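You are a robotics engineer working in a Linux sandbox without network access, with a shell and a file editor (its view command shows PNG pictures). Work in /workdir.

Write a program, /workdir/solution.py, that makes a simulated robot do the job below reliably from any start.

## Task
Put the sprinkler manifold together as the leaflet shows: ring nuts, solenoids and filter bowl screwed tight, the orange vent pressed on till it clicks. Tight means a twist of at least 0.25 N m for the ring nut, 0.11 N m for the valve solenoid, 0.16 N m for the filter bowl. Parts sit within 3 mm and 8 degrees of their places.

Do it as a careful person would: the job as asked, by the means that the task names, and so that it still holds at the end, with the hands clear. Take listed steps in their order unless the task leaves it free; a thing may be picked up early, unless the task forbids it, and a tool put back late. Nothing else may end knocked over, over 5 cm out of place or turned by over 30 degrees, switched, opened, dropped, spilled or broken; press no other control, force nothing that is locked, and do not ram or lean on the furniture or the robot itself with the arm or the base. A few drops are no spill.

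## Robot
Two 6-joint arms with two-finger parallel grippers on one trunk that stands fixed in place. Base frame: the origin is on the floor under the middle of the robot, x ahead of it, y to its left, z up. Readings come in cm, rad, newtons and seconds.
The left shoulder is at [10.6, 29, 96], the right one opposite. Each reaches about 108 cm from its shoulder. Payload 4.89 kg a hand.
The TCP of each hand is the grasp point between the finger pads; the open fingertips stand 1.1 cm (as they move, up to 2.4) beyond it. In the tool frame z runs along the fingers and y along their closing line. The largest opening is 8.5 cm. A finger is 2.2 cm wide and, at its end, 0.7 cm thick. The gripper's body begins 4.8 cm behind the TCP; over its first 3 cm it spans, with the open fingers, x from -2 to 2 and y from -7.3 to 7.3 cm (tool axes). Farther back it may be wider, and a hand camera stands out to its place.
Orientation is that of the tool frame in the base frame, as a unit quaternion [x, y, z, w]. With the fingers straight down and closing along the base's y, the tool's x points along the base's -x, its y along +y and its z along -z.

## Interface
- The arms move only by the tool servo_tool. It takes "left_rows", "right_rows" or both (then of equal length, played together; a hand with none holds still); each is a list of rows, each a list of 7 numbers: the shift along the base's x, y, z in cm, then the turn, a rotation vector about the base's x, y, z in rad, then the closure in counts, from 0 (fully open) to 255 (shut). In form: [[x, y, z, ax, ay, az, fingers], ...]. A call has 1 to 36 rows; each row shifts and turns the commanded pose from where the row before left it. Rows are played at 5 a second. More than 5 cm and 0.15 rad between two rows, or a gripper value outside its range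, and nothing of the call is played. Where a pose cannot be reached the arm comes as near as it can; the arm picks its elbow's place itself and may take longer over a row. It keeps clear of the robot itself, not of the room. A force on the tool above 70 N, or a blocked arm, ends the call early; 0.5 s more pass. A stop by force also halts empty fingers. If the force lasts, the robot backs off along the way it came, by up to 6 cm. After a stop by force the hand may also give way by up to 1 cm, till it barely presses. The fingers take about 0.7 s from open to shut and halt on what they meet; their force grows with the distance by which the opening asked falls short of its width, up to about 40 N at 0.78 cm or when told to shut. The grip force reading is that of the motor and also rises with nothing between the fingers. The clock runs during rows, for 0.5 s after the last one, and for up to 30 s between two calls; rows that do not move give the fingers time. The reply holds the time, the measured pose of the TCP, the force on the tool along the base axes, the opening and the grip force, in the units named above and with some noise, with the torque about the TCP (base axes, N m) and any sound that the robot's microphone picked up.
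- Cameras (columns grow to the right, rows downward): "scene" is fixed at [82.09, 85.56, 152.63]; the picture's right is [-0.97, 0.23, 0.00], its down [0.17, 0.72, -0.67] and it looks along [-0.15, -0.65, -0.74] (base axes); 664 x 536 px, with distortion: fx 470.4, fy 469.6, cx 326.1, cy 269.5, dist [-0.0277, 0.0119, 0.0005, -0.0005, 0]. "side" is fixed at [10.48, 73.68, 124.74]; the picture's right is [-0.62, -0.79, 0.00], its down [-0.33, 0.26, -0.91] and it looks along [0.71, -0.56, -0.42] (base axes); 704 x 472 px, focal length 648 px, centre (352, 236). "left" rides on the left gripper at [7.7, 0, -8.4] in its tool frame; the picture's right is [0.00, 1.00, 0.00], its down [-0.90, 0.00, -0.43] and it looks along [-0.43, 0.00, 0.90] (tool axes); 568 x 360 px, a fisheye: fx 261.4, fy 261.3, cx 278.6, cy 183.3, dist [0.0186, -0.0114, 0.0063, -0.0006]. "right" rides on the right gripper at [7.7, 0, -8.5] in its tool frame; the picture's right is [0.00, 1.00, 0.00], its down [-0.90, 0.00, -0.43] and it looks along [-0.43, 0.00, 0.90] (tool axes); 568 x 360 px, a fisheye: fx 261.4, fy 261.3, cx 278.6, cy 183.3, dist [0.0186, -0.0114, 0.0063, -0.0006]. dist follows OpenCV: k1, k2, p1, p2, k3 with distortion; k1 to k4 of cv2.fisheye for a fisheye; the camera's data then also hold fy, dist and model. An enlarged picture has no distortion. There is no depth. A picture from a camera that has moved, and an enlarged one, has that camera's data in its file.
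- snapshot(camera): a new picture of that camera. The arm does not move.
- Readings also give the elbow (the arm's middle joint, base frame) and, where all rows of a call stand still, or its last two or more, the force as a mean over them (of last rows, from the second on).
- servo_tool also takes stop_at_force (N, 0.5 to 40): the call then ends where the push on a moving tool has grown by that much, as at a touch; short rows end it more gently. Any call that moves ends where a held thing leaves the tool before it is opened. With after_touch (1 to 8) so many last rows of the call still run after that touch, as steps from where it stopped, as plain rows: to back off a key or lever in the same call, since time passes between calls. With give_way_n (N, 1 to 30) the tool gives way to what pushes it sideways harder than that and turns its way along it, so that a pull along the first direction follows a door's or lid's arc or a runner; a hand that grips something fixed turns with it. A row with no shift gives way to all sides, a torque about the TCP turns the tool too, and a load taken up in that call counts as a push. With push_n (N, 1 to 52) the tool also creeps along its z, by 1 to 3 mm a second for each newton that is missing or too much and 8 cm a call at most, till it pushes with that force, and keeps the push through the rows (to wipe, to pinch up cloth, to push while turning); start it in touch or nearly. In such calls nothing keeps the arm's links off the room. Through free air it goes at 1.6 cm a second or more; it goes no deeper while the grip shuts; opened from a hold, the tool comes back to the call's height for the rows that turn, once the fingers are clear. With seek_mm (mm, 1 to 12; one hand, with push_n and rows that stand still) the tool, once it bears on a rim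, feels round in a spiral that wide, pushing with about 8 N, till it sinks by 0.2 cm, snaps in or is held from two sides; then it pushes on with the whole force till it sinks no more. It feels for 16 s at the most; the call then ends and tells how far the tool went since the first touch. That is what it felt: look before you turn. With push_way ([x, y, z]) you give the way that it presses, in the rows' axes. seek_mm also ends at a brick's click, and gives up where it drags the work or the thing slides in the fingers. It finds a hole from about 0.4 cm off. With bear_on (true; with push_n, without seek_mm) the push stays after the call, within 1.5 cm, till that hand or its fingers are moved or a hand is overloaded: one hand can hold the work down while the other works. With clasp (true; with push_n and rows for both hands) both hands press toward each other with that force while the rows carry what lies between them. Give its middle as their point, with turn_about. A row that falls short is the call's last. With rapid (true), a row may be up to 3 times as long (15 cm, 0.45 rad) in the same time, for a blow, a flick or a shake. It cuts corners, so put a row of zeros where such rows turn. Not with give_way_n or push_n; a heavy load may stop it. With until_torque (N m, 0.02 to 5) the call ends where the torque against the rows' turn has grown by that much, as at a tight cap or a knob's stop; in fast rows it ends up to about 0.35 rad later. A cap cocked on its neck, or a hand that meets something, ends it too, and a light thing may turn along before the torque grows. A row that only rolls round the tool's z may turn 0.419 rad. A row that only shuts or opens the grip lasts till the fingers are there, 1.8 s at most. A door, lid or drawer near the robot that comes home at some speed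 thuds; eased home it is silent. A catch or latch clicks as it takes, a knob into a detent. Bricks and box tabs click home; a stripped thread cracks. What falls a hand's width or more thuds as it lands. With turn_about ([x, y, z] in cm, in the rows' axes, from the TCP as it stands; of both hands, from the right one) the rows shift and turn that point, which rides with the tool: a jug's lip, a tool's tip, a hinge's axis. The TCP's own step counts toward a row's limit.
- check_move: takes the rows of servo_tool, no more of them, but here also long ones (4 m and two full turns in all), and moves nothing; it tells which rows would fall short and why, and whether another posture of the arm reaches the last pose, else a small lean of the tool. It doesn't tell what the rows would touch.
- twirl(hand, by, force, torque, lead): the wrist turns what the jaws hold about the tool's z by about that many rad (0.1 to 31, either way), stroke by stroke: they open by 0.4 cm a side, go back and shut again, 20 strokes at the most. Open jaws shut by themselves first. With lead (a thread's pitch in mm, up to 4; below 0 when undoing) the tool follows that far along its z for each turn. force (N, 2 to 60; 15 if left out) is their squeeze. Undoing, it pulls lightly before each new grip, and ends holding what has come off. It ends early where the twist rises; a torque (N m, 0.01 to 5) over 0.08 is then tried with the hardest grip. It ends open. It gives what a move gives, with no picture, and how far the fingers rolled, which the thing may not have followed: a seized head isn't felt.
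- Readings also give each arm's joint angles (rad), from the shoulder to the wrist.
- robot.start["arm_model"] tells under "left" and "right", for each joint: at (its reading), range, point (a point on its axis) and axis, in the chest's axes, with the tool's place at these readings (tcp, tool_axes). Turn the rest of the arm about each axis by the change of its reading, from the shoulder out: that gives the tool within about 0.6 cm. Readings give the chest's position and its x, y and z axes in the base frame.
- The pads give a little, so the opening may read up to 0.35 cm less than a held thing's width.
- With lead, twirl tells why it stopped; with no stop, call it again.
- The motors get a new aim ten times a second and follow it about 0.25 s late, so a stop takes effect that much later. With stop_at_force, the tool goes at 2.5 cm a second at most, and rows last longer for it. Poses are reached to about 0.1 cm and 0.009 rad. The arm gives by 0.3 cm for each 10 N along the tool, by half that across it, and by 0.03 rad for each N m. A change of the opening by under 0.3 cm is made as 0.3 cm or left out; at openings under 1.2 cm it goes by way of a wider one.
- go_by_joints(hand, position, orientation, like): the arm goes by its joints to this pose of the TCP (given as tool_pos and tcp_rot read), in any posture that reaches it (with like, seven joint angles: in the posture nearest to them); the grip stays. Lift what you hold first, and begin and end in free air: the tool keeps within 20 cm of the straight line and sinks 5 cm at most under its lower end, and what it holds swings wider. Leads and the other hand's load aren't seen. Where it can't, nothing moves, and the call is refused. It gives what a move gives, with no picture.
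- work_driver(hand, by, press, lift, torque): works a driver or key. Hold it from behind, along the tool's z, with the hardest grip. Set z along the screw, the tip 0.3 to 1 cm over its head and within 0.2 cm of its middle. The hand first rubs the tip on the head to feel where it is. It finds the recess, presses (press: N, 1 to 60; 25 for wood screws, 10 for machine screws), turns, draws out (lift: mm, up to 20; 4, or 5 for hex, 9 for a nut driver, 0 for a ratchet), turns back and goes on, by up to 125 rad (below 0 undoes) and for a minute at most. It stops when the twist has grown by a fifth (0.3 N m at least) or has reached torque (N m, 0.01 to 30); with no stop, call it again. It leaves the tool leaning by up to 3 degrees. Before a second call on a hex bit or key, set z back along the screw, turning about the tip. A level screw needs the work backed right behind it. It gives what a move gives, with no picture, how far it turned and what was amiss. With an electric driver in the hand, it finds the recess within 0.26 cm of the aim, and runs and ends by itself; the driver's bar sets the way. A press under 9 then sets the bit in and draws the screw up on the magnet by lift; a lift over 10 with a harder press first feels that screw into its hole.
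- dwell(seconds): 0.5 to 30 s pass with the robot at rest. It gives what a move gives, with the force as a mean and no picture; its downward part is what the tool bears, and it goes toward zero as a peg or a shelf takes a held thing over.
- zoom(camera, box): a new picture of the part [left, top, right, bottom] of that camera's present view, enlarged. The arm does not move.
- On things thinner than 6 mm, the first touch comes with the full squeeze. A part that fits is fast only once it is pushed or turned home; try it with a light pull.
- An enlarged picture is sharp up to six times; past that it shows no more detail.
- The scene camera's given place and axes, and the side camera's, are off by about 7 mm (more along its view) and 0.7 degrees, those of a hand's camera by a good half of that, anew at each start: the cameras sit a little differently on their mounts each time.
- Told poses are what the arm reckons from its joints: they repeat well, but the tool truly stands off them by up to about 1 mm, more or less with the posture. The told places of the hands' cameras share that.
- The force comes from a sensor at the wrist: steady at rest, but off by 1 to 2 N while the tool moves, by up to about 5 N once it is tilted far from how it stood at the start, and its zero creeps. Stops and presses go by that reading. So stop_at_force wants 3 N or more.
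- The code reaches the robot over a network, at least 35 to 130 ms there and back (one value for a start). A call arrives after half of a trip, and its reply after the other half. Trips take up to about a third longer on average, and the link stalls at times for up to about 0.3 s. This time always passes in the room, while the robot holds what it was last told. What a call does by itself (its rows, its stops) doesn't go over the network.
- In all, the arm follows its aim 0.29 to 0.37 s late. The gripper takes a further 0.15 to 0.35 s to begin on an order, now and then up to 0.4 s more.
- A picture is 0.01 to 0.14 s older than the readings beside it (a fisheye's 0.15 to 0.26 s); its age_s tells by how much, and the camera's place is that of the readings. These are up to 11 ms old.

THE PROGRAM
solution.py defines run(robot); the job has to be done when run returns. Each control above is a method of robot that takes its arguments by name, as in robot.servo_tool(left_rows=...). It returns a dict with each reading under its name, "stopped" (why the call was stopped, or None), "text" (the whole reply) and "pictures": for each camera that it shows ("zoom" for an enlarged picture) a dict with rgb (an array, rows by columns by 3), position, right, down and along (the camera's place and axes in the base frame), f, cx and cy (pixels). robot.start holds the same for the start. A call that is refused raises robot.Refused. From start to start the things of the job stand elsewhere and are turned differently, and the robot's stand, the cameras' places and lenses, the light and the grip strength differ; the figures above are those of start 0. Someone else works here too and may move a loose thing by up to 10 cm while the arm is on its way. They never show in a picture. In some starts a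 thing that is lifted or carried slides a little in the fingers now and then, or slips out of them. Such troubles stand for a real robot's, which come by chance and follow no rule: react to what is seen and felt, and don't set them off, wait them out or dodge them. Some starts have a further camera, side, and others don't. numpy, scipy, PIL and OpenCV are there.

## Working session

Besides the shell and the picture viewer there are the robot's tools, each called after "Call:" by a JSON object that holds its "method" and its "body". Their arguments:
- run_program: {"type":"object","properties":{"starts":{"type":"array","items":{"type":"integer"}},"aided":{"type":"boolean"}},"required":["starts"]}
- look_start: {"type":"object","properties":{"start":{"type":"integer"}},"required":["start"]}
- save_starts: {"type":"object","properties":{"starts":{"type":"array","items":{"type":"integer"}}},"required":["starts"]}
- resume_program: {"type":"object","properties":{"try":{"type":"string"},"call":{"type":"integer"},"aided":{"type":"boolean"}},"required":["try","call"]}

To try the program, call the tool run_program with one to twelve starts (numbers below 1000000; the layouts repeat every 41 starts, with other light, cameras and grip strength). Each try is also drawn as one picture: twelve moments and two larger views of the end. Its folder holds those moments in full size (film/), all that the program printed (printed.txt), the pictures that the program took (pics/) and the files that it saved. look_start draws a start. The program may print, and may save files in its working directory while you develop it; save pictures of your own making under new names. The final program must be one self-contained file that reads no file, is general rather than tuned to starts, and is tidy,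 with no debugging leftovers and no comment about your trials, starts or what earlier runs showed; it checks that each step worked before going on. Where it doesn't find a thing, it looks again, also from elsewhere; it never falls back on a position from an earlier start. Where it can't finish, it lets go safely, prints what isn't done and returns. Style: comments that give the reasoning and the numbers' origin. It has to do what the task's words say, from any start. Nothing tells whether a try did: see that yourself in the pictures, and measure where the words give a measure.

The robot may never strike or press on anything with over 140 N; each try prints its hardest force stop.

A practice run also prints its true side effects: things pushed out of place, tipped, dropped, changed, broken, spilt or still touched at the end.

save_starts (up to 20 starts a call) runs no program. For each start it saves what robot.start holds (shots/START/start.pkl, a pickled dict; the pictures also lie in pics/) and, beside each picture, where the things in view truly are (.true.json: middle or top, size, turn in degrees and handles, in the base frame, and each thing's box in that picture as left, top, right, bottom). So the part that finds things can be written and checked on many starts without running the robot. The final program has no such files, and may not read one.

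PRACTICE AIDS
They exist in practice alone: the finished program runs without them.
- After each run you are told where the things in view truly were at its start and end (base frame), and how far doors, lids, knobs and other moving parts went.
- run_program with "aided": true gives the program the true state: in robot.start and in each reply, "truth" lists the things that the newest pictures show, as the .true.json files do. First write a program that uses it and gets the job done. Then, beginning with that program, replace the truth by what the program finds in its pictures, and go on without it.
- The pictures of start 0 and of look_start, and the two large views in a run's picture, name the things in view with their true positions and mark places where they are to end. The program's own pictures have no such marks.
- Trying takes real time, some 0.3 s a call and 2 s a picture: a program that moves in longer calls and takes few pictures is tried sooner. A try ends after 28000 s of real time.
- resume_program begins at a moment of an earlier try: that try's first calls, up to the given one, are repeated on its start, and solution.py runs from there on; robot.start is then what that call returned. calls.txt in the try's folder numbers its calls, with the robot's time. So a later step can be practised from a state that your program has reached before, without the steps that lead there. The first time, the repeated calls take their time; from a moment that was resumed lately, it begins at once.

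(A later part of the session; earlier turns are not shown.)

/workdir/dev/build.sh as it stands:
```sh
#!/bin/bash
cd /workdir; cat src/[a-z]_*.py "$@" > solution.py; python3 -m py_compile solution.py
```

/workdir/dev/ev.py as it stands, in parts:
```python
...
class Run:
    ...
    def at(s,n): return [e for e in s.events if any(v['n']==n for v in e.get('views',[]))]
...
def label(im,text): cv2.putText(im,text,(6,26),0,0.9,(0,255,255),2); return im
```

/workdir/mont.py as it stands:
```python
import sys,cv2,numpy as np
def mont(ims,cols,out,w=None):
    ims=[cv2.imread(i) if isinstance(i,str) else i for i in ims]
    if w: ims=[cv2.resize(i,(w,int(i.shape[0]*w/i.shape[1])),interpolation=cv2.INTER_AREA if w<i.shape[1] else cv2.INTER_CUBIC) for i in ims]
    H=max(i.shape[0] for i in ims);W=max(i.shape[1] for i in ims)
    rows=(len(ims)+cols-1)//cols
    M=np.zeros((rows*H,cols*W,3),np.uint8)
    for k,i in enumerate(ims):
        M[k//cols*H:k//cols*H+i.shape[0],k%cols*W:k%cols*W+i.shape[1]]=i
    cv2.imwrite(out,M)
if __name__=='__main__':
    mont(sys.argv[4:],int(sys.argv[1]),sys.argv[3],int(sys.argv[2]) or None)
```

```bash
cd /workdir; dev/build.sh; show(){ awk -v a=$2 -v b=$3 '$1>=a && $1<=b' runs/023_start$1/log.txt | grep -v "man q" | cut -c1-210; }; echo 43; show 43 1180 1690; echo 48; show 48 1124 1645
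```

```text
43
  1196 c576   twists 0.02* 0.39 0.23* 0.46 0.37*
  1205 c583 examine ring nut left OK [86.05 13.71 80.  ] tilt 0 e0.82 c0.66 err (array([-0.05, -0.19, -0.1 ]), 0) seat [-0.01 -0.   -0.03] pic220
  1205 c583 ===== solenoid
  1216 c589 examine solenoid left OK [76.55 -6.46 76.39] tilt 90 e0.84 c0.65 err (array([-0.05, -0.26, -0.11]), 90)  pic223
  1216 c589 pick left stage hand tilt 30 held [-0.78  0.    2.37] lean 60 w2.6
  1225 c593   pre e0.87 c0.56 d [ 0.01 -0.    0.04] err (array([-0.05, -0.26, -0.11]), 90) gap 3.73 pic226
  1233 c597   load e0.68 d [ 0.03 -0.    0.01] turned 0.2 tilt 90 err(tool) (array([-0.06, -0.2 ,  0.15]), 90) gap 2.56 pic227
  1239 c601 DROP solenoid from [80.52  4.28 81.08] to [82.1  6.  75.3] tilt 90 local [  7.7  -10.96   1.37]
  1239 c601 !!!!! SETBACK harness drop
  1239 c601 search
  1265 c618 parts ven(93,-7) bow(95,-15) scr(83,56) sol(82,6) sol(68,11)
  1286 c624 examine solenoid left NONE [78.97 21.88 79.91] tilt 122 e0.34 c0.14 err (array([-3.13, 15.88,  4.61]), 90) seat [-0.68 -0.93 -1.4 ] pic235
  1295 c630 examine solenoid left NONE [86.48 18.55 80.52] tilt 68 e0.40 c0.11 err (array([ 4.38, 12.55,  5.22]), 90) seat [-1.69 -1.41 -0.81] pic238
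  1305 c636 examine solenoid left OK [82.11  5.75 75.22] tilt 90 e0.84 c0.61 err (array([ 0.01, -0.25, -0.08]), 90)  pic241
  1305 c636 pick left stage hand tilt 45 held [-0.09  0.    2.2 ] lean 45 w2.6
  1314 c640   pre e0.85 c0.40 d [-0.01  0.01 -0.02] err (array([ 0.01, -0.25, -0.08]), 90) gap 3.73 pic244
  1322 c644   load e0.82 d [-0.04  0.   -0.02] turned 0.4 tilt 90 err(tool) (array([ 0.09, -0.18,  0.01]), 90) gap 2.59 pic245
  1322 c644 set_down
  1332 c648   load e0.83 d [-0.    0.   -0.01] turned 0.3 tilt 0 err(tool) (array([ 0.05, -0.14,  0.02]), 1) gap 2.59 pic246
  1337 c650   ~ servo {'stop_at_force': 4} the force on the tool changed by as much as was asked; the c [] [84.29 31.41 78.07] F [1.1 0.1 1.3] Mz 0.01 gap 2.59
  1337 c650   lowered [84.03 30.01 76.39] low 0.09 rest 5.4 tilt 0
  1350 c659 examine solenoid left OK [83.9  29.88 76.35] tilt 0 e0.85 c0.49 err (array([ 0.  , -0.22, -0.05]), 0)  pic247
  1350 c659 pick left SEAT hand tilt 0 held [0.   0.   2.07] lean 0 w2.6
  1357 c663   pre e0.85 c0.18 d [-0.04  0.01 -0.01] err (array([ 0.  , -0.22, -0.05]), 0) gap 3.76 pic250
  1365 c667   load e0.85 d [0.1  0.   0.04] turned 0.8 tilt 0 err(tool) (array([-0.08, -0.19,  0.06]), 0) gap 2.59 pic251
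  1370 c671   load e0.89 d [ 0.01 -0.01  0.  ] turned 0.0 tilt 0 err(tool) (array([-0.05, -0.17,  0.15]), 0) gap 2.59 pic252
  1376 c674   ~ servo {'stop_at_force': 4} the force on the tool changed by as much as was asked; the c [] [79.73 22.99 83.85] F [-0.3  0.   1.3] Mz 0.04 gap 2.59
  1376 c674   lowered [79.65 22.86 81.72] low 5.43 rest 5.4 tilt 0
  1387 c683 examine solenoid left OK [79.58 22.86 81.8 ] tilt 0 e0.79 c0.50 err (array([-0.02, -0.14, -0.  ]), 0) seat [-0.    0.03  0.43] pic254
  1387 c683 screw {'cocked': False}
  1393 c686   pre e0.91 c0.45 d [-0.01 -0.01 -0.02] err (array([-0.02, -0.14, -0.  ]), 0) gap 3.67 pic257
  1458 c690   ~ twirl {'by': 15, 'force': 15, 'torque': 0.08800000000000001, 'lead': 2} the twist at the wrist rose to the torque asked for ['fingers rolled: 12.095', 'strokes: 7'] [79.59 22.99 83.77] F [0.4 0.
  1486 c709   twists 0.03* 0.19 0.20 0.21 0.21*
  1493 c716 examine solenoid left OK [79.59 22.86 81.36] tilt 0 e0.77 c0.48 err (array([-0.01, -0.24, -0.04]), 0) seat [0.01 0.02 0.  ] pic258
  1493 c716 ===== solenoid
  1504 c722 examine solenoid left NONE [67.8  10.46 75.98] tilt 142 e0.42 c0.09 err (array([-11.8 , -12.64,  -5.42]), 0)  pic261
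  1504 c722 search
  1530 c738 parts ven(93,-7) scr(83,56) bow(95,-15) sol(68,11)
  1549 c744 examine solenoid left NONE [86.57 18.67 80.2 ] tilt 110 e0.40 c0.12 err (array([ 6.97, -4.43, -1.2 ]), 0) seat [-1.56 -1.34 -1.19] pic271
  1563 c750 examine solenoid left NONE [67.48  9.97 75.84] tilt 130 e0.38 c0.10 err (array([-12.12, -13.13,  -5.56]), 0)  pic274
  1563 c750 search
  1590 c766 parts ven(93,-7) bow(95,-15) scr(83,56)
  1609 c772 examine solenoid left NONE [87.4  19.2  79.62] tilt 54 e0.34 c0.15 err (array([ 7.8 , -3.9 , -1.78]), 0) seat [-0.75 -0.8  -1.76] pic284
  1619 c778 examine solenoid left NONE [68.59 19.76 80.91] tilt 125 e0.39 c0.32 err (array([-11.01,  -3.34,  -0.49]), 0)  pic287
  1627 c784 examine solenoid left NONE [77.42 20.46 80.65] tilt 143 e0.38 c0.10 err (array([-2.18, -2.64, -0.75]), 0) seat [-2.19 -2.37 -0.71] pic290
  1627 c784 search
  1654 c800 parts ven(93,-7) bow(95,-15) scr(83,56)
  1674 c806 examine solenoid left NONE [87.34 19.22 79.62] tilt 126 e0.36 c0.20 err (array([ 7.74, -3.88, -1.78]), 0) seat [-0.81 -0.77 -1.76] pic300
  1684 c812 examine solenoid left NONE [78.06 20.15 79.86] tilt 42 e0.37 c0.00 err (array([-1.54, -2.95, -1.54]), 0) seat [-1.53 -2.68 -1.51] pic303
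  1684 c812 !!!!! SETBACK no solenoid is to be seen
  1684 c812 search
48
  1124 c508 !!!!! SETBACK the fingers did not close on what they were meant to
  1124 c508 LOST diaphragm
  1124 c508 ===== solenoid
  1124 c508 search
  1152 c526 parts bow(96,-12) ven(99,-3) scr(90,65) sol(81,-19) sol(85,-17)
  1170 c532 examine solenoid left NONE [86.57 22.32 80.23] tilt 0 e0.23 c0.06 err (array([ 1.47, 39.22,  3.73]), 90) seat [-1.66 -0.2  -1.15] pic200
  1179 c538 examine solenoid left NONE [87.93 13.75 79.66] tilt 62 e0.24 c0.06 err (array([ 2.83, 30.65,  3.16]), 90) seat [-1.42  0.15 -1.69] pic203
  1194 c545 examine solenoid right OK [ 80.51 -18.79  75.36] tilt 90 e0.87 c0.64 err (array([-0.09,  0.01,  0.06]), 90)  pic206
  1194 c545 pick right stage hand tilt 15 held [-0.9   0.    1.92] lean 90 w2.6
  1202 c549   pre e0.88 c0.55 d [ 0.01 -0.01  0.01] err (array([-0.09,  0.01,  0.06]), 90) gap 3.77 pic209
  1210 c553   load e0.75 d [ 0.05 -0.    0.01] turned 0.3 tilt 90 err(tool) (array([ 0.05, -0.02, -0.09]), 90) gap 2.55 pic210
  1218 c557   ~ servo {} None ['heard: thud'] [82.02 -6.08 84.44] F [ 0.7 -3.8 -0.5] Mz 0.36 gap 3.77
  1218 c558 DROP solenoid from [82.05 -1.36 79.54] to [82.7 -4.  76.5] tilt 90 local [25.65 -4.57  2.55]
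  1218 c558 !!!!! SETBACK harness drop
  1218 c558 search
  1220 c559   ~ servo {} None ['heard: thud'] [82.03 -6.08 84.47] F [ 0.7 -3.8 -0.8] Mz 0.37 gap 8.53
  1242 c575 parts bow(96,-12) ven(99,-3) scr(90,65) sol(83,-4)
  1263 c581 examine solenoid left NONE [88.61 22.38 78.47] tilt 100 e0.18 c0.17 err (array([ 5.91, 26.38,  1.97]), 90) seat [ 0.39 -0.14 -2.88] pic218
  1272 c587 examine solenoid left NONE [88.05 13.63 79.66] tilt 49 e0.23 c0.09 err (array([ 5.35, 17.63,  3.16]), 90) seat [-1.3   0.02 -1.69] pic221
  1288 c594 examine solenoid right OK [82.68 -4.   76.61] tilt 90 e0.86 c0.63 err (array([-0.02, -0.  ,  0.11]), 90)  pic224
  1288 c594 pick right stage hand tilt 60 held [-0.1   0.    1.95] lean -30 w2.6
  1301 c598   pre e0.93 c0.48 d [ 0.01  0.09 -0.  ] err (array([-0.02, -0.  ,  0.11]), 90) gap 3.68 pic227
  1310 c602   load e0.83 d [ 0.01 -0.    0.16] turned 0.3 tilt 90 err(tool) (array([0.15, 0.1 , 0.03]), 90) gap 2.61 pic228
  1310 c602 set_down
  1319 c605   load e0.90 d [ 0.   -0.01 -0.  ] turned 0.1 tilt 0 err(tool) (array([-0.01, -0.02, -0.04]), 1) gap 2.61 pic229
  1323 c607   ~ servo {'stop_at_force': 4} the force on the tool changed by as much as was asked; the c [] [77.   -1.3  79.38] F [ 0.4 -2.8  1. ] Mz 0.19 gap 2.61
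  1323 c607   lowered [78.05 -1.   77.63] low 1.29 rest 5.4 tilt 0
  1340 c617 examine solenoid left OK [77.91 -0.97 77.56] tilt 0 e0.89 c0.42 err (array([-0.19,  0.03, -0.04]), 0)  pic230
  1340 c617 pick left SEAT hand tilt 0 held [0.   0.   2.07] lean 0 w2.6
  1348 c621   pre e0.86 c0.46 d [ 0.01 -0.    0.01] err (array([-0.19,  0.03, -0.04]), 0) gap 3.71 pic233
  1356 c625   load e0.64 d [ 0.11 -0.    0.04] turned 0.4 tilt 0 err(tool) (array([ 0.07, -0.13,  0.09]), 0) gap 2.55 pic234
  1363 c628   load e0.71 d [ 0.02  0.   -0.  ] turned 0.1 tilt 0 err(tool) (array([ 0.06, -0.06,  0.12]), 0) gap 2.55 pic235
  1368 c631   ~ servo {'stop_at_force': 4} the force on the tool changed by as much as was asked; the c [] [88.56 22.56 83.82] F [ 3.1  0.6 -2.2] Mz 0.02 gap 2.55
  1368 c631   lowered [88.37 22.53 81.7 ] low 5.36 rest 5.4 tilt 0
  1380 c640 examine solenoid left OK [88.25 22.56 81.78] tilt 0 e0.84 c0.59 err (array([-0.15, -0.04, -0.02]), 0) seat [ 0.01 -0.    0.44] pic237
  1380 c640 screw {'cocked': False}
  1388 c643   pre e0.85 c0.65 d [ 0. -0.  0.] err (array([-0.15, -0.04, -0.02]), 0) gap 3.68 pic240
  1445 c647   ~ twirl {'by': 15, 'force': 15, 'torque': 0.08800000000000001, 'lead': 2} the twist at the wrist rose to the torque asked for ['fingers rolled: 11.921', 'strokes: 6'] [88.31 22.7  83.8 ] F [ 1.3 -
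  1477 c668   twists 0.02* 0.16 0.18 0.17 0.18 0.21 0.19*
  1486 c675 examine solenoid left OK [88.21 22.56 81.37] tilt 0 e0.70 c0.55 err (array([-0.19, -0.04, -0.03]), 0) seat [-0.    0.01  0.04] pic241
  1486 c675 ===== solenoid
  1486 c675 search
  1515 c692 parts bow(96,-12) ven(99,-3) scr(90,65)
  1535 c698 examine solenoid left NONE [88.11 13.67 79.64] tilt 41 e0.24 c0.10 err (array([-0.29, -8.93, -1.76]), 0) seat [-1.24 -0.01 -1.7 ] pic251
  1535 c698 search
  1562 c714 parts bow(96,-12) ven(99,-3) scr(90,65)
  1583 c720 examine solenoid left NONE [88.19 13.67 80.77] tilt 139 e0.30 c0.04 err (array([-0.21, -8.93, -0.63]), 0) seat [-1.16 -0.02 -0.58] pic261
  1592 c726 examine solenoid left NONE [79.98 30.78 80.69] tilt 120 e0.32 c0.31 err (array([-8.42,  8.18, -0.71]), 0)  pic264
  1592 c726 search
  1620 c742 parts bow(96,-12) ven(99,-3) scr(90,65)
  1640 c748 examine solenoid left NONE [87.99 13.61 79.67] tilt 105 e0.21 c0.09 err (array([-0.41, -8.99, -1.73]), 0) seat [-1.36 -0.07 -1.67] pic274
  1640 c748 !!!!! SETBACK no solenoid is to be seen
  1640 c748 search
```

```bash
cd /workdir/dev; cat > t_track.py <<'E'
from ev import *
import sys
run,start,name=int(sys.argv[1]),int(sys.argv[2]),sys.argv[3]
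R=Run(run,start); last=None
for e in R.events:
    T=[(tuple(t['centre']),t.get('tilt')) for t in e['truth'] if name in t['name']]
    for t in T:
        seen=globals().setdefault('seen',[])
        if not any(np.linalg.norm(np.subtract(t[0],s))<0.25 for s in seen):
            seen.append(t[0]); print(e['call'],e['e'],[v['n'] for v in e.get('views',[])][:1],t)
E
for s in 43 48 53; do echo $s; python3 t_track.py 23 $s solenoid; grep -n thud ../runs/023_start$s/log.txt | cut -c1-60 | tr '\n' ';'; done
```

```text
43
44 parts [0] ((76.6, -6.2, 76.5), 90)
44 parts [0] ((86.4, 5.2, 75.3), 90)
288 load [115] ((86.6, 5.1, 77.2), 90)
311 man [116] ((56.7, -15.0, 1.3), 90)
596 load [227] ((76.6, -6.3, 78.4), 90)
618 man [228] ((82.1, 6.0, 75.3), 90)
643 load [245] ((82.2, 5.9, 77.3), 90)
647 load [246] ((83.9, 30.1, 77.6), 1)
663 pre [250] ((83.9, 30.1, 76.4), 0)
666 load [251] ((83.9, 30.1, 78.3), 0)
670 load [252] ((79.6, 23.0, 83.7), 0)
683 man [254] ((79.6, 23.0, 81.8), 0)
716 man [258] ((79.6, 23.1, 81.4), 0)
84:   588 c293   ~ servo {} None ['heard: thud'] [84.93  8.4;48
41 parts [0] ((85.1, -16.9, 76.5), 90)
41 parts [0] ((80.6, -18.8, 75.3), 90)
552 load [210] ((80.6, -18.8, 77.2), 90)
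575 man [211] ((88.6, -62.8, 1.3), 90)
575 man [211] ((82.7, -4.0, 76.5), 90)
601 load [228] ((82.7, -3.9, 78.4), 90)
604 load [229] ((78.0, -1.0, 78.8), 1)
621 pre [233] ((78.1, -1.0, 77.6), 0)
624 load [234] ((78.0, -1.0, 79.5), 0)
627 load [235] ((88.3, 22.5, 83.7), 0)
640 man [237] ((88.4, 22.6, 81.8), 0)
675 man [241] ((88.4, 22.6, 81.4), 0)
167:  1218 c557   ~ servo {} None ['heard: thud'] [82.02 -6.;172:  1220 c559   ~ servo {} None ['heard: thud'] [82.03 -6.;53
41 parts [0] ((85.6, -7.6, 76.5), 90)
41 parts [0] ((81.5, 5.6, 75.3), 90)
554 load [212] ((85.7, -7.5, 78.4), 90)
576 man [213] ((8.8, 25.4, 1.3), 90)
607 load [233] ((81.5, 5.5, 77.2), 90)
626 pre [237] ((83.4, 28.8, 75.3), 90)
629 load [238] ((83.4, 28.8, 77.3), 90)
632 load [239] ((81.1, 30.0, 77.7), 0)
649 pre [243] ((81.1, 30.0, 76.4), 0)
652 load [244] ((81.1, 30.0, 78.4), 0)
655 load [245] ((82.2, 19.0, 83.6), 1)
669 man [247] ((82.1, 18.9, 81.8), 0)
702 man [251] ((82.1, 18.9, 81.4), 0)
190:  1205 c561   ~ servo {} None ['heard: thud, thud, thud';
```

```bash
cd /workdir; show(){ awk -v a=$2 -v b=$3 '$1>=a && $1<=b' runs/023_start$1/log.txt | grep -v "man q" | cut -c1-190; }; echo 50; show 50 1640 1900; echo 63; show 63 1200 1300;  show 63 1640 1830
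```

```text
50
  1646 c740 examine solenoid left NONE [71.72 12.73 79.73] tilt 122 e0.24 c0.13 err (array([-9.58, -0.77, -1.67]), 0) seat [-0.62  1.02 -1.69] pic262
  1646 c740 search
  1675 c756 parts bow(92,-16) scr(76,54) ven(93,-8) sol(102,6)
  1694 c762 examine solenoid left NONE [71.63 12.9  79.6 ] tilt 46 e0.23 c0.18 err (array([-9.67, -0.6 , -1.8 ]), 0) seat [-0.69  1.17 -1.87] pic272
  1712 c772 examine solenoid left OK [101.98   5.55  75.41] tilt 90 e0.70 c0.38 err (array([-0.22, -0.05,  0.11]), 90)  pic275
  1712 c772 pick left ROUGH hand tilt 30 held [0.   0.06 1.9 ] lean 60 w4.8
  1717 c775   pre e0.91 c0.41 d [-0.03 -0.01 -0.05] err (array([-0.22, -0.05,  0.11]), 90) gap 5.44 pic278
  1727 c780   load e0.36 d [ 0.   -0.01  0.4 ] turned 2.8 tilt 93 err(tool) (array([ 0.35,  0.21, -0.11]), 90) gap 4.09 pic279
  1727 c780 set_down
  1737 c784   ~ servo {'stop_at_force': 4} the force on the tool changed by as much as was asked; the c [] [86.35  5.28 77.27] F [-0.4  0.8  1.3] Mz -0.03 gap 4.09
  1737 c784   lowered [87.03  6.02 75.24] low -0.06 rest 5.4 tilt 93
  1754 c795 examine solenoid left OK [87.25  6.03 75.32] tilt 90 e0.80 c0.54 err (array([-0.25, -0.07,  0.02]), 90)  pic280
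  1754 c795 pick left stage hand tilt 0 held [-0.9   0.    1.57] lean 90 w2.6
  1760 c798   pre e0.91 c0.50 d [0.03 0.01 0.03] err (array([-0.25, -0.07,  0.02]), 90) gap 3.67 pic283
  1768 c802   load e0.70 d [ 0.   -0.   -0.01] turned 0.2 tilt 90 err(tool) (array([ 0.23, -0.04, -0.1 ]), 90) gap 2.52 pic284
  1768 c802 set_down
  1774 c805   ~ servo {'stop_at_force': 4} the force on the tool changed by as much as was asked; the c [] [86.3   6.19 76.81] F [-0.2 -0.1  1. ] Mz -0.01 gap 2.52
  1774 c805   lowered [87.02  5.99 75.3 ] low 0.07 rest 5.4 tilt 90
  1787 c815 examine solenoid left OK [87.    5.93 75.37] tilt 90 e0.83 c0.53 err (array([-0.2 , -0.07,  0.07]), 90)  pic285
  1787 c815 pick left stage hand tilt 33 held [0.55 0.   1.92] lean 60 w2.6
  1796 c819   pre e0.80 c0.33 d [-0.02 -0.   -0.03] err (array([-0.2 , -0.07,  0.07]), 90) gap 3.67 pic288
  1804 c823   load e0.64 d [ 0.01 -0.01  0.16] turned 0.0 tilt 90 err(tool) (array([ 0.17, -0.08,  0.03]), 90) gap 2.59 pic289
  1804 c823 set_down
  1808 c825   ~ servo {} the held thing left the tool; the commanded pose is now the  [] [83.9   0.05 81.08] F [ 0.3 -0.5  0.1] Mz -0.03 gap 0.0
  1808 c825 !!!!! SETBACK the part slipped out of the fingers
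  1808 c825 search
  1838 c843 parts ven(94,-8) bow(92,-16) scr(76,54) sol(83,3)
  1855 c849 examine solenoid left NONE [71.66 12.8  79.54] tilt 45 e0.21 c0.17 err (array([-9.64, -0.7 , -1.86]), 0) seat [-0.67  1.08 -1.91] pic297
  1872 c856 examine solenoid right OK [82.73  3.02 75.42] tilt 90 e0.89 c0.61 err (array([-0.17,  0.02,  0.12]), 90)  pic300
  1872 c856 pick right stage hand tilt 47 held [-0.09  0.    2.55] lean 45 w2.6
  1882 c860   pre e0.85 c-0.08 d [-0.01  0.01 -0.02] err (array([-0.17,  0.02,  0.12]), 90) gap 3.67 pic303
  1890 c864   load e0.56 d [0.1  0.01 0.05] turned 0.1 tilt 90 err(tool) (array([-0.05,  0.08, -0.2 ]), 90) gap 2.59 pic304
  1890 c864 set_down
  1899 c868   load e0.68 d [ 0.07 -0.01  0.02] turned 0.3 tilt 1 err(tool) (array([ 0.06,  0.1 , -0.07]), 1) gap 2.59 pic305
63
  1202 c534 examine solenoid left NONE [77.2  25.21 81.12] tilt 107 e0.30 c0.13 err (array([-2.8 , 23.11,  5.12]), 120) seat [-0.64 -2.11 -0.27] pic200
  1211 c540 examine solenoid left NONE [85.77 26.65 79.86] tilt 142 e0.26 c0.20 err (array([ 5.77, 24.55,  3.86]), 120) seat [-1.   -1.   -1.52] pic203
  1226 c547 examine solenoid right OK [ 91.33 -24.84  75.37] tilt 90 e0.88 c0.59 err (array([ 0.13, -0.14,  0.07]), 90)  pic206
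  1226 c547 pick right stage hand tilt 30 held [-0.23  0.    2.02] lean 60 w2.6
  1235 c551   pre e0.84 c0.45 d [-0.01  0.02  0.  ] err (array([ 0.13, -0.14,  0.07]), 90) gap 3.68 pic209
  1243 c555   load e0.64 d [ 0.01  0.   -0.08] turned 0.0 tilt 90 err(tool) (array([-0.16, -0.06, -0.12]), 90) gap 2.56 pic210
  1243 c555 set_down
  1246 c556   ~ servo {} the held thing left the tool; the commanded pose is now the  [] [ 86.67 -17.56  80.81] F [ 0.3 -0.2 -0.8] Mz -0.02 gap 0.0
  1246 c556 !!!!! SETBACK the part slipped out of the fingers
  1246 c556 search
  1271 c573 parts bow(95,3) ven(97,-14) scr(88,59) sol(89,-20) sol(80,2)
  1291 c579 examine solenoid left NONE [77.35 26.26 79.4 ] tilt 110 e0.24 c0.19 err (array([-2.65, 24.16,  3.4 ]), 120) seat [-0.48 -1.04 -1.97] pic218
  1300 c585 examine solenoid left NONE [86.43 26.72 79.59] tilt 57 e0.26 c0.21 err (array([ 6.43, 24.62,  3.59]), 120) seat [-0.36 -0.93 -1.77] pic221
  1647 c742 examine solenoid left OK [82.18  9.98 75.32] tilt 90 e0.86 c0.69 err (array([-0.02,  0.08,  0.02]), 90)  pic264
  1647 c742 pick left stage hand tilt 30 held [0.55 0.   1.57] lean 60 w2.6
  1656 c746   pre e0.80 c0.60 d [-0.01 -0.    0.01] err (array([-0.02,  0.08,  0.02]), 90) gap 3.71 pic267
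  1664 c750   load e0.76 d [ 0.01 -0.02  0.01] turned 0.0 tilt 90 err(tool) (array([-0.09,  0.05, -0.05]), 90) gap 2.59 pic268
  1664 c750 set_down
  1674 c754   load e0.45 d [0.01 0.04 0.32] turned 17.4 tilt 18 err(tool) (array([ 1.01,  0.02, -0.89]), 5) gap 2.59 pic269
  1674 c754 !!!!! SETBACK the part has turned in the fingers
  1674 c754 set_down
  1679 c757   load e0.51 d [-0.02  0.    0.07] turned 0.6 tilt 1 err(tool) (array([ 0.97,  0.01, -0.81]), 17) gap 2.56 pic270
  1681 c759   ~ servo {'stop_at_force': 4} the force on the tool changed by as much as was asked; the c [] [85.15  4.67 78.81] F [-0.3 -0.7  1.5] Mz -0.05 gap 2.56
  1681 c759   lowered [86.04  6.   77.63] low 1.33 rest 5.4 tilt 0
  1685 c761 search
  1715 c779 parts bow(95,3) scr(88,59) sol(87,8)
  1732 c785 examine solenoid left NONE [85.74 25.51 79.87] tilt 98 e0.29 c0.18 err (array([ 7.94, -1.79, -1.53]), 0) seat [-1.03 -2.24 -1.49] pic278
  1741 c791 examine solenoid left OK [87.44  8.02 75.29] tilt 90 e0.88 c0.67 err (array([ 0.04,  0.12, -0.01]), 90)  pic281
  1741 c791 pick left stage hand tilt 15 held [-0.32  0.    1.8 ] lean 75 w2.6
  1748 c794   pre e0.89 c0.77 d [ 0.05  0.02 -0.02] err (array([ 0.04,  0.12, -0.01]), 90) gap 3.76 pic284
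  1756 c798   load e0.60 d [-0.12  0.   -0.16] turned 0.6 tilt 90 err(tool) (array([ 0.02,  0.1 , -0.19]), 90) gap 2.56 pic285
  1756 c798 set_down
  1762 c799   ~ servo {} the held thing left the tool; the commanded pose is now the  [] [96.91 24.09 79.83] F [ 0.6 -0.5 -0.3] Mz -0.06 gap 0.0
  1762 c799 !!!!! SETBACK the part slipped out of the fingers
  1762 c799 search
  1792 c817 parts bow(95,3) ven(97,-14) scr(88,59) sol(101,25)
  1811 c823 examine solenoid left NONE [85.75 23.18 80.51] tilt 133 e0.26 c0.35 err (array([ 7.95, -4.12, -0.89]), 0)  pic293
  1820 c829 examine solenoid left OK [101.24  25.13  75.24] tilt 90 e0.81 c0.63 err (array([ 0.04,  0.13, -0.06]), 90)  pic296
  1820 c829 pick left stage hand tilt 15 held [-0.32  0.    2.15] lean 75 w2.6
  1826 c832   pre e0.92 c0.76 d [0.   0.   0.01] err (array([ 0.04,  0.13, -0.06]), 90) gap 3.71 pic299
```

```bash
cd /workdir/dev; cat lib.py; cat > t_pics.py <<'E'
from ev import *
import sys
R=Run(int(sys.argv[1]),int(sys.argv[2])); ims=[label(np.array(Image.open(R.files[int(n)]).convert('RGB')),n) for n in sys.argv[3:]]
mont(ims,'/workdir/tmp/m.png',min(4,len(ims)))
E
```

```text
import glob,sys,pickle,time
sys.path.insert(0,'/workdir')
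from mont import mont
exec(''.join(open(f).read() for f in sorted(glob.glob('/workdir/src/[a-z]_*.py'))))
np.set_printoptions(precision=2,suppress=True,linewidth=200)
NAME={'valve diaphragm':DIAPHRAGM,'bonnet spring':SPRING,'valve bonnet':BONNET,'ring nut':NUT,'valve solenoid':SOLENOID,'filter screen':SCREEN,'filter bowl':BOWL,'air vent':VENT}
def draw(view,things,gamma=0.7):
    im=(255*(view.rgb[...,::-1]/255.)**gamma).astype(np.uint8).copy()
    im[~view.clear]=im[~view.clear]//2+np.uint8([60,0,0])
    for t in things:
        sol,o,F=([t.kind.solid],t.middle,frame(t.axis)) if isinstance(t,Part) else t
        eye=(view.place()[0]-o)@F; P=np.vstack([s.edges(eye,0.15)[0] for s in sol])
        rays=P[:,None]+unit(eye-P)[:,None]*SIGHT_STEPS[:,None]
        P=P[np.all([s.distance(rays).min(1)>-0.045 for s in sol],0)]
        for u in view.project(P@F.T+o).clip(-1e4,1e4): cv2.circle(im,tuple(np.round(u*16).astype(int)),12,(255,0,255),-1,cv2.LINE_AA,4)
    return im
def camera_of(start,side):
    st=pickle.load(open(f'/workdir/shots/{start}/start.pkl','rb')); return Camera(st['pictures'][side],np.array(st[side+'_tool_pos']),Rotation.from_quat(st[side+'_tcp_rot']).as_matrix())
CAMERA_AT=np.array([7.7,0,-8.45]); CAMERA_AXES=turn([0,-.445,0])@spin(np.pi/2)
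```

```bash
cd /workdir/dev; python3 t_pics.py 23 48 206 207 209 210; python3 - <<'E'
from ev import *
R=Run(23,48)
for n in (206,209,210,211):
    for e in R.at(n)[:1]: print(n,e['e'],[(t['centre'],t.get('tilt'),t.get('yaw')) for t in e['truth'] if 'solenoid' in t['name']],[(p[1],p[2]) for p in e['loose'] if p[0]=='solenoid'])
E
```

```text
206 examine [([85.1, -16.9, 76.5], 90, -100.0), ([80.6, -18.8, 75.3], 90, -89.0)] [(array([ 80.5 , -18.71,  75.31]), array([-1.  ,  0.01,  0.02])), (array([ 85.2 , -16.9 ,  76.31]), array([-0.91, -0.42, -0.02]))]
209 pre [([85.1, -16.9, 76.5], 90, -100.0), ([80.6, -18.8, 75.3], 90, -89.0)] [(array([ 80.51, -18.79,  75.36]), array([-1.  , -0.02,  0.  ])), (array([ 85.2 , -16.9 ,  76.31]), array([-0.91, -0.42, -0.02]))]
210 load [([85.1, -16.9, 76.5], 90, -100.0), ([80.6, -18.8, 77.2], 90, -89.0)] [(array([ 85.2 , -16.9 ,  76.31]), array([-0.91, -0.42, -0.02]))]
211 man [([88.6, -62.8, 1.3], 90, 94.0), ([82.7, -4.0, 76.5], 90, -101.0)] [(array([ 85.2 , -16.9 ,  76.31]), array([-0.91, -0.42, -0.02]))]Traceback (most recent call last):
  File "/workdir/dev/t_pics.py", line 4, in <module>
    mont(ims,'/workdir/tmp/m.png',min(4,len(ims)))
    ~~~~^^^^^^^^^^^^^^^^^^^^^^^^^^^^^^^^^^^^^^^^^^
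  File "/workdir/mont.py", line 6, in mont
    rows=(len(ims)+cols-1)//cols
          ~~~~~~~~^~~~~
TypeError: unsupported operand type(s) for +: 'int' and 'str'
```

View /workdir/tmp/m.png

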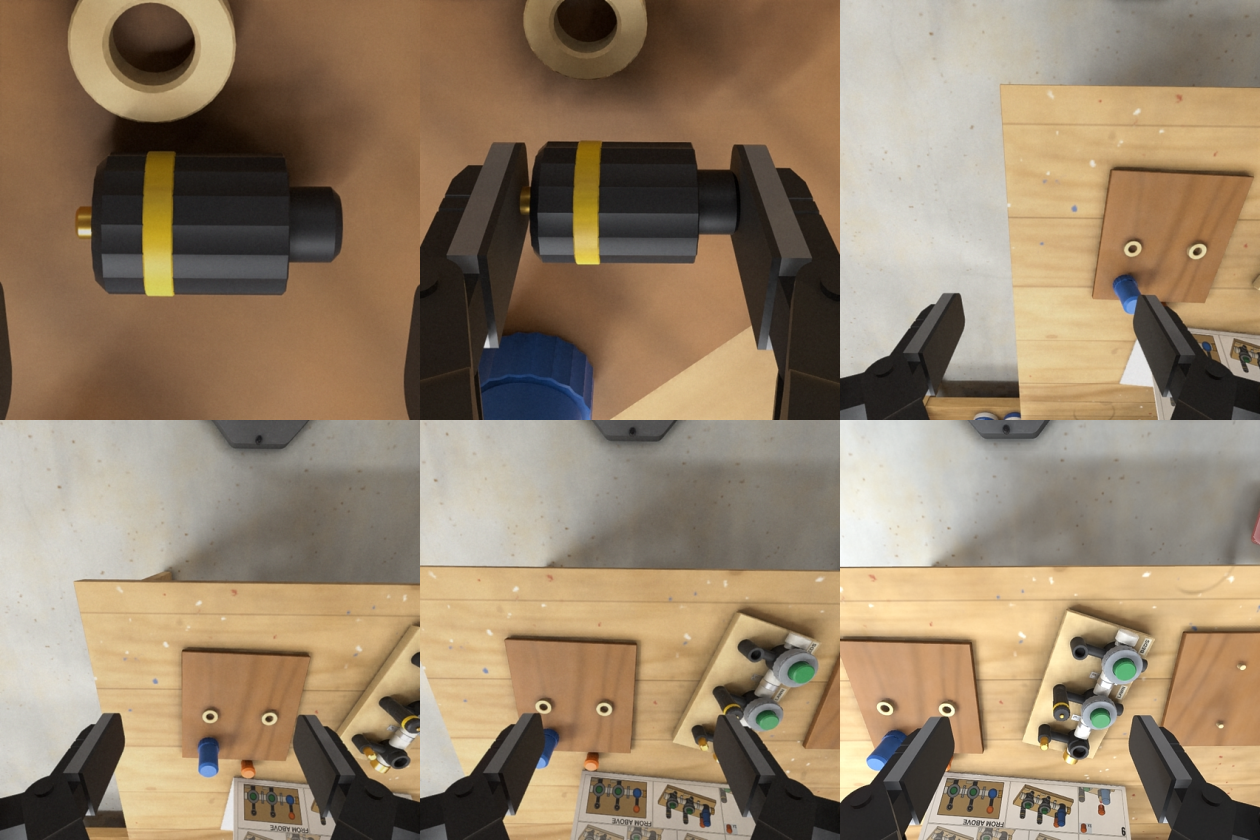

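```bash
cd /workdir/dev; cat ../mont.py; sed -i "s#^mont(.*#mont([im[...,::-1] for im in ims],min(4,len(ims)),'/workdir/tmp/m.png')#" t_pics.py; python3 t_pics.py 23 48 206 207 209 210; sed -n 160,170p ../runs/023_start48/log.txt | cut -c1-200; sed -n 550,560p ../runs/023_start48/calls.txt | cut -c1-300
```

```text
import sys,cv2,numpy as np
def mont(ims,cols,out,w=None):
    ims=[cv2.imread(i) if isinstance(i,str) else i for i in ims]
    if w: ims=[cv2.resize(i,(w,int(i.shape[0]*w/i.shape[1])),interpolation=cv2.INTER_AREA if w<i.shape[1] else cv2.INTER_CUBIC) for i in ims]
    H=max(i.shape[0] for i in ims);W=max(i.shape[1] for i in ims)
    rows=(len(ims)+cols-1)//cols
    M=np.zeros((rows*H,cols*W,3),np.uint8)
    for k,i in enumerate(ims):
        M[k//cols*H:k//cols*H+i.shape[0],k%cols*W:k%cols*W+i.shape[1]]=i
    cv2.imwrite(out,M)
if __name__=='__main__':
    mont(sys.argv[4:],int(sys.argv[1]),sys.argv[3],int(sys.argv[2]) or None)
  1170 c532 examine solenoid left NONE [86.57 22.32 80.23] tilt 0 e0.23 c0.06 err (array([ 1.47, 39.22,  3.73]), 90) seat [-1.66 -0.2  -1.15] pic200
  1179 c538   man q0.59 d [ 0.01  0.01 -0.03] -0.07 [ 0.13 -0.01  3.55] pic203
  1179 c538 examine solenoid left NONE [87.93 13.75 79.66] tilt 62 e0.24 c0.06 err (array([ 2.83, 30.65,  3.16]), 90) seat [-1.42  0.15 -1.69] pic203
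  1194 c545 examine solenoid right OK [ 80.51 -18.79  75.36] tilt 90 e0.87 c0.64 err (array([-0.09,  0.01,  0.06]), 90)  pic206
  1194 c545 pick right stage hand tilt 15 held [-0.9   0.    1.92] lean 90 w2.6
  1202 c549   pre e0.88 c0.55 d [ 0.01 -0.01  0.01] err (array([-0.09,  0.01,  0.06]), 90) gap 3.77 pic209
  1210 c553   load e0.75 d [ 0.05 -0.    0.01] turned 0.3 tilt 90 err(tool) (array([ 0.05, -0.02, -0.09]), 90) gap 2.55 pic210
  1218 c557   ~ servo {} None ['heard: thud'] [82.02 -6.08 84.44] F [ 0.7 -3.8 -0.5] Mz 0.36 gap 3.77
  1218 c558 DROP solenoid from [82.05 -1.36 79.54] to [82.7 -4.  76.5] tilt 90 local [25.65 -4.57  2.55]
  1218 c558 !!!!! SETBACK harness drop
solenoid: harness drop
550 1205.6 s servo_tool
551 1207.3 s servo_tool
552 1209.9 s servo_tool
553 1210.0 s zoom
554 1211.5 s servo_tool
555 1215.4 s servo_tool
556 1216.9 s servo_tool
557 1218.0 s servo_tool
558 1218.1 s snapshot
559 1220.0 s servo_tool
560 1220.9 s servo_tool
```

View /workdir/tmp/m.png

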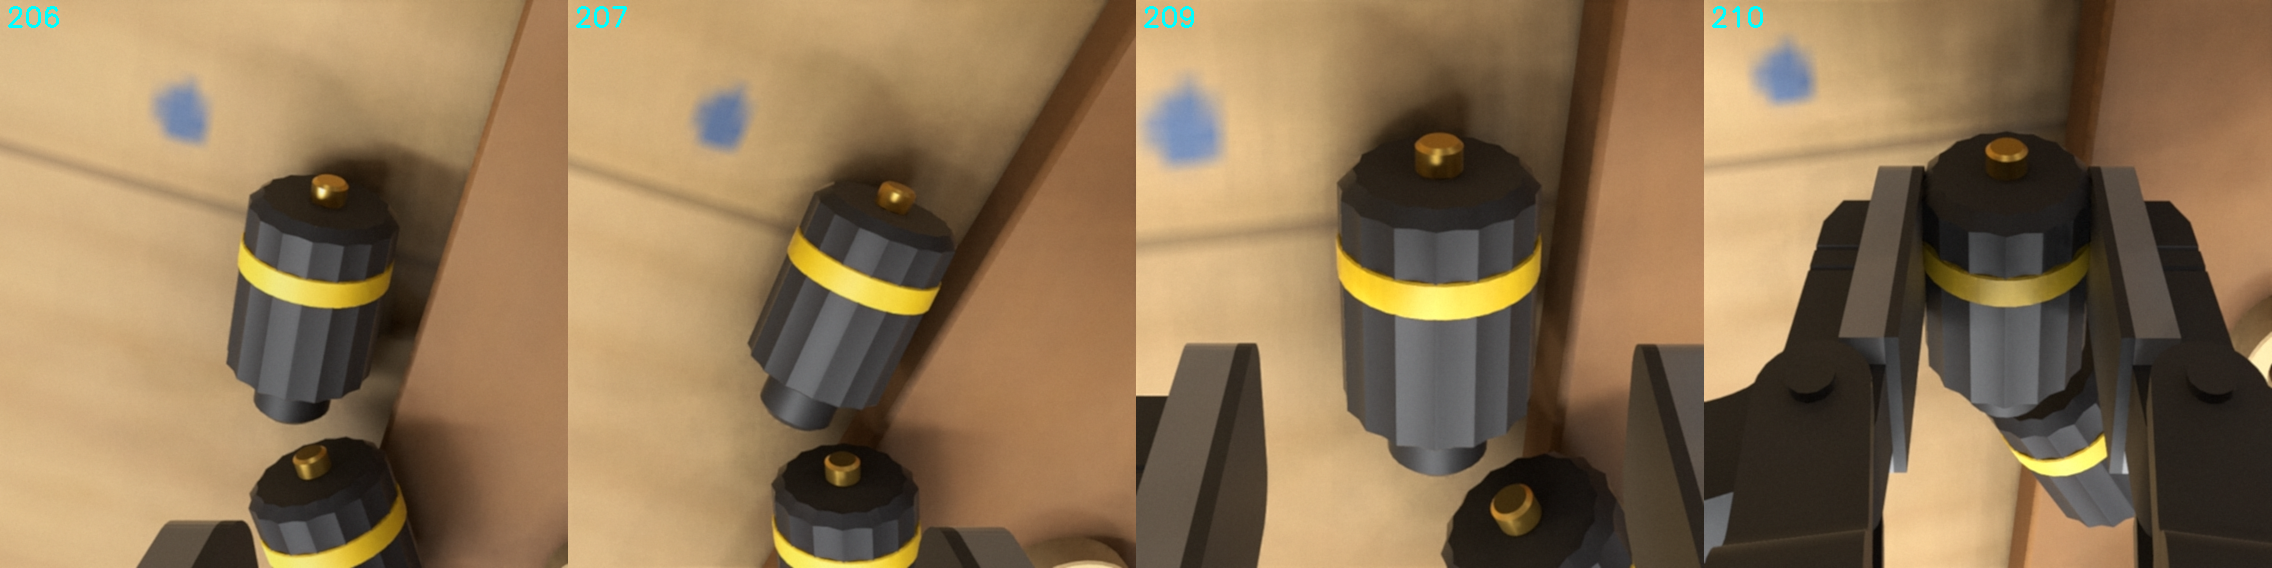

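```bash
cd /workdir; show(){ awk -v a=$2 -v b=$3 '$1>=a && $1<=b' runs/023_start$1/log.txt | grep -v "man q" | cut -c1-190; }; echo 48; show 48 139 325; echo 63; show 63 143 240;  echo 67; show 67 283 400; echo 50; show 50 295 362
```

```text
48
   139 c61 DROP diaphragm from [76.74 33.45 83.78] to [70.  30.7 74.9] tilt 132 local [-10.37 -12.89   0.96]
   139 c61 !!!!! SETBACK harness drop
   139 c61 search
   165 c78 parts bon(73,66) bon(82,54) dia(70,31) bow(96,-12) spr(97,50) spr(80,49) ven(99,-3) dia(96,42) scr(90,65) nut(74,-10) nut(88,-7) sol(80,-19) sol(85,-17)
   195 c84 examine diaphragm left NONE [80.32 23.53 80.86] tilt 85 e0.21 c-0.75 err (array([10.32, -7.17,  5.96]), 132) seat [-1.38  1.81  0.84] pic31
   203 c90 examine diaphragm left NONE [81.67 13.15 80.32] tilt 120 e0.28 c-0.62 err (array([ 11.67, -17.55,   5.42]), 132) seat [-1.14  0.35  0.31] pic34
   214 c96 examine diaphragm left OK [69.86 30.71 74.98] tilt 132 e0.66 c0.95 err (array([-0.14,  0.01,  0.08]), 132)  pic37
   214 c96 pick left stage hand tilt 12 held [-0.19  0.    2.25] lean -120 w3.7
   222 c100   pre e0.75 c1.00 d [ 0.04 -0.01  0.02] err (array([-0.14,  0.01,  0.08]), 132) gap 4.81 pic40
   232 c104 !!!!! SETBACK the fingers did not close on what they were meant to
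   232 c104 search
   259 c122 parts bon(73,66) bon(82,54) bow(96,-12) ven(99,-3) dia(70,31) spr(97,50) spr(80,49) nut(75,-10) dia(95,42) scr(90,65) nut(88,-7) sol(81,-19) sol(85,-17)
   288 c128 examine diaphragm left NONE [80.48 23.46 81.74] tilt 81 e0.25 c-0.64 err (array([10.58, -7.44,  6.84]), 132) seat [-1.22  1.74  1.71] pic48
   296 c134 examine diaphragm left NONE [80.8  12.68 81.11] tilt 100 e0.23 c-0.62 err (array([ 10.9 , -18.22,   6.21]), 132) seat [-1.98 -0.12  1.08] pic51
   306 c140 examine diaphragm left OK [69.71 30.94 74.96] tilt 132 e0.67 c0.96 err (array([-0.19,  0.04,  0.06]), 132)  pic54
   306 c140 pick left stage hand tilt 27 held [-0.27  0.    2.04] lean -105 w3.7
   314 c144   pre e0.68 c0.90 d [ 0.05 -0.   -0.01] err (array([-0.19,  0.04,  0.06]), 132) gap 4.84 pic57
   323 c148 !!!!! SETBACK the fingers did not close on what they were meant to
   323 c148 search
63
   143 c64 DROP diaphragm from [73.02 44.27 83.07] to [77.9 47.  76.1] tilt 132 local [ 0.78 23.88  2.2 ]
   143 c64 !!!!! SETBACK harness drop
   143 c64 search
   170 c81 parts bon(72,44) dia(78,47) spr(94,37) bon(90,48) bow(95,3) nut(71,-1) nut(75,-11) spr(82,43) scr(88,59) ven(97,-14) dia(98,44) sol(80,2) sol(91,-25)
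   200 c87 examine diaphragm left NONE [80.63 20.42 81.06] tilt 98 e0.27 c-0.64 err (array([  2.73, -26.58,   4.96]), 132) seat [ 2.55 -0.31  1.  ] pic31
   208 c93 examine diaphragm left NONE [86.25 21.1  79.98] tilt 124 e0.32 c-0.69 err (array([-11.55, -23.1 ,   4.98]), 0) seat [-0.8   0.05 -0.04] pic34
   218 c99 examine diaphragm left OK [77.96 47.03 76.17] tilt 133 e0.77 c0.97 err (array([0.06, 0.03, 0.07]), 132)  pic37
   218 c99 pick left stage hand tilt 28 held [0.82 0.   2.04] lean 105 w3.7
   229 c103   pre e0.75 c0.80 d [ 0.05  0.05 -0.08] err (array([0.06, 0.03, 0.07]), 132) gap 4.83 pic40
   239 c107 !!!!! SETBACK the fingers did not close on what they were meant to
   239 c107 search
67
   283 c137 DROP diaphragm from [87.66 44.44 78.88] to [88.9 44.8 75.9] tilt 42 local [11.32 18.17  1.98]
   283 c137 !!!!! SETBACK harness drop
   283 c137 search
   310 c155 parts bon(71,60) bon(84,70) nut(71,-12) dia(89,45) nut(73,6) bow(98,-8) scr(75,71) spr(81,55) spr(97,54) ven(97,12) sol(89,-7) sol(86,8)
   336 c161 examine diaphragm left NONE [85.5  24.35 80.26] tilt 124 e0.39 c-0.68 err (array([7.7 , 0.05, 0.16]), 0) seat [-1.13  0.18  0.21] pic59
   345 c167 examine diaphragm left OK [88.81 44.67 76.03] tilt 41 e0.86 c0.93 err (array([-0.09, -0.13,  0.13]), 42)  pic62
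   345 c167 pick left SEAT hand tilt 41 held [0.   0.   2.09] lean 0 w1.0
   356 c171   pre e0.91 c0.97 d [ 0.03 -0.01  0.03] err (array([-0.09, -0.13,  0.13]), 42) gap 2.11 pic65
   364 c175   load e0.81 d [ 0.09 -0.02  0.03] turned 0.2 tilt 41 err(tool) (array([ 0.1 , -0.11,  0.01]), 42) gap 0.84 pic66
   374 c179   load e0.85 d [0.03 0.02 0.  ] turned 0.1 tilt 0 err(tool) (array([ 0.12, -0.13, -0.04]), 1) gap 0.84 pic67
   380 c182   ~ servo {'stop_at_force': 4} the force on the tool changed by as much as was asked; the c [] [86.53 24.35 82.34] F [0.4 0.7 1. ] Mz 0.04 gap 0.84
   380 c182   lowered [86.64 24.21 80.19] low 5.24 rest 5.1 tilt 0
   393 c191 examine diaphragm left OK [86.62 24.18 80.09] tilt 0 e0.78 c0.63 err (array([-0.08, -0.12, -0.01]), 0) seat [-0.05  0.    0.07] pic69
   393 c191 ===== spring
50
   295 c137 DROP diaphragm from [72.19 20.63 83.81] to [80.1 19.9 80.1] tilt 0 local [-0.12 -2.39  6.11]
   295 c137 !!!!! SETBACK harness drop
   295 c137 search
   322 c154 parts ven(94,-8) bon(71,45) bon(88,60) spr(93,45) bow(92,-16) dia(75,25) nut(70,-5) scr(76,54) nut(75,-19) spr(96,58) spr(81,-25) sol(87,-6)
   350 c160 examine diaphragm left NONE [70.42 18.39 80.36] tilt 115 e0.28 c-0.65 err (array([-9.68, -1.51,  0.26]), 0) seat [-0.71  0.17  0.25] pic59
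   360 c166 examine diaphragm left OK [74.82 25.24 75.01] tilt 134 e0.66 c0.95 err (array([-0.08, -0.16,  0.11]), 132)  pic62
   360 c166 !!!!! SETBACK there is no way to grip the diaphragm
   360 c166 search
```

```bash
cd /workdir/dev; cat > t_pics.py <<'E'
from ev import *
import sys
ims=[]
for a in sys.argv[1:]:
    run,start,ns=a.split(':'); R=Run(int(run),int(start)); ims+=[label(np.array(Image.open(R.files[int(n)]).convert('RGB'))[...,::-1].copy(),f'{start}:{n}') for n in ns.split(',')]
mont(ims,min(4,len(ims)),'/workdir/tmp/m.png',400)
E
python3 t_pics.py 23:48:37,40 23:63:37,40 23:50:62,63,64; for s in 53 43 67; do grep -B3 -m1 "no way to grip" ../runs/023_start$s/log.txt | grep examine | cut -c1-170; done
```

```text
   209 c89 examine diaphragm left NONE [89.03 10.75 80.03] tilt 123 e0.32 c-0.65 err (array([11.33, -6.75,  3.13]), 132) seat [-0.77  0.03 -0.03] pic34
   217 c95 examine diaphragm left OK [77.68 17.64 76.98] tilt 134 e0.80 c0.90 err (array([-0.02,  0.14,  0.08]), 132)  pic37
   475 c236 examine spring left NONE [89.08 12.93 79.58] tilt 66 e0.23 c0.29 err (array([ 4.28, -4.37,  2.78]), 90) seat [ 2.95 -0.81 -0.9 ] pic89
   483 c242 examine spring left OK [75.05 17.3  77.22] tilt 80 e0.66 c0.69 err (array([-9.75, -0.  ,  0.42]), 90)  pic92
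   491 c238 examine spring left NONE [86.65 24.14 80.96] tilt 0 e0.43 c-0.10 err (array([-10.25, -30.06,   5.86]), 0) seat [ 0.02 -0.02  0.47] pic87
   499 c244 examine spring left OK [84.08 24.3  77.24] tilt 70 e0.83 c0.63 err (array([-12.82, -29.9 ,   2.14]), 0)  pic90
```

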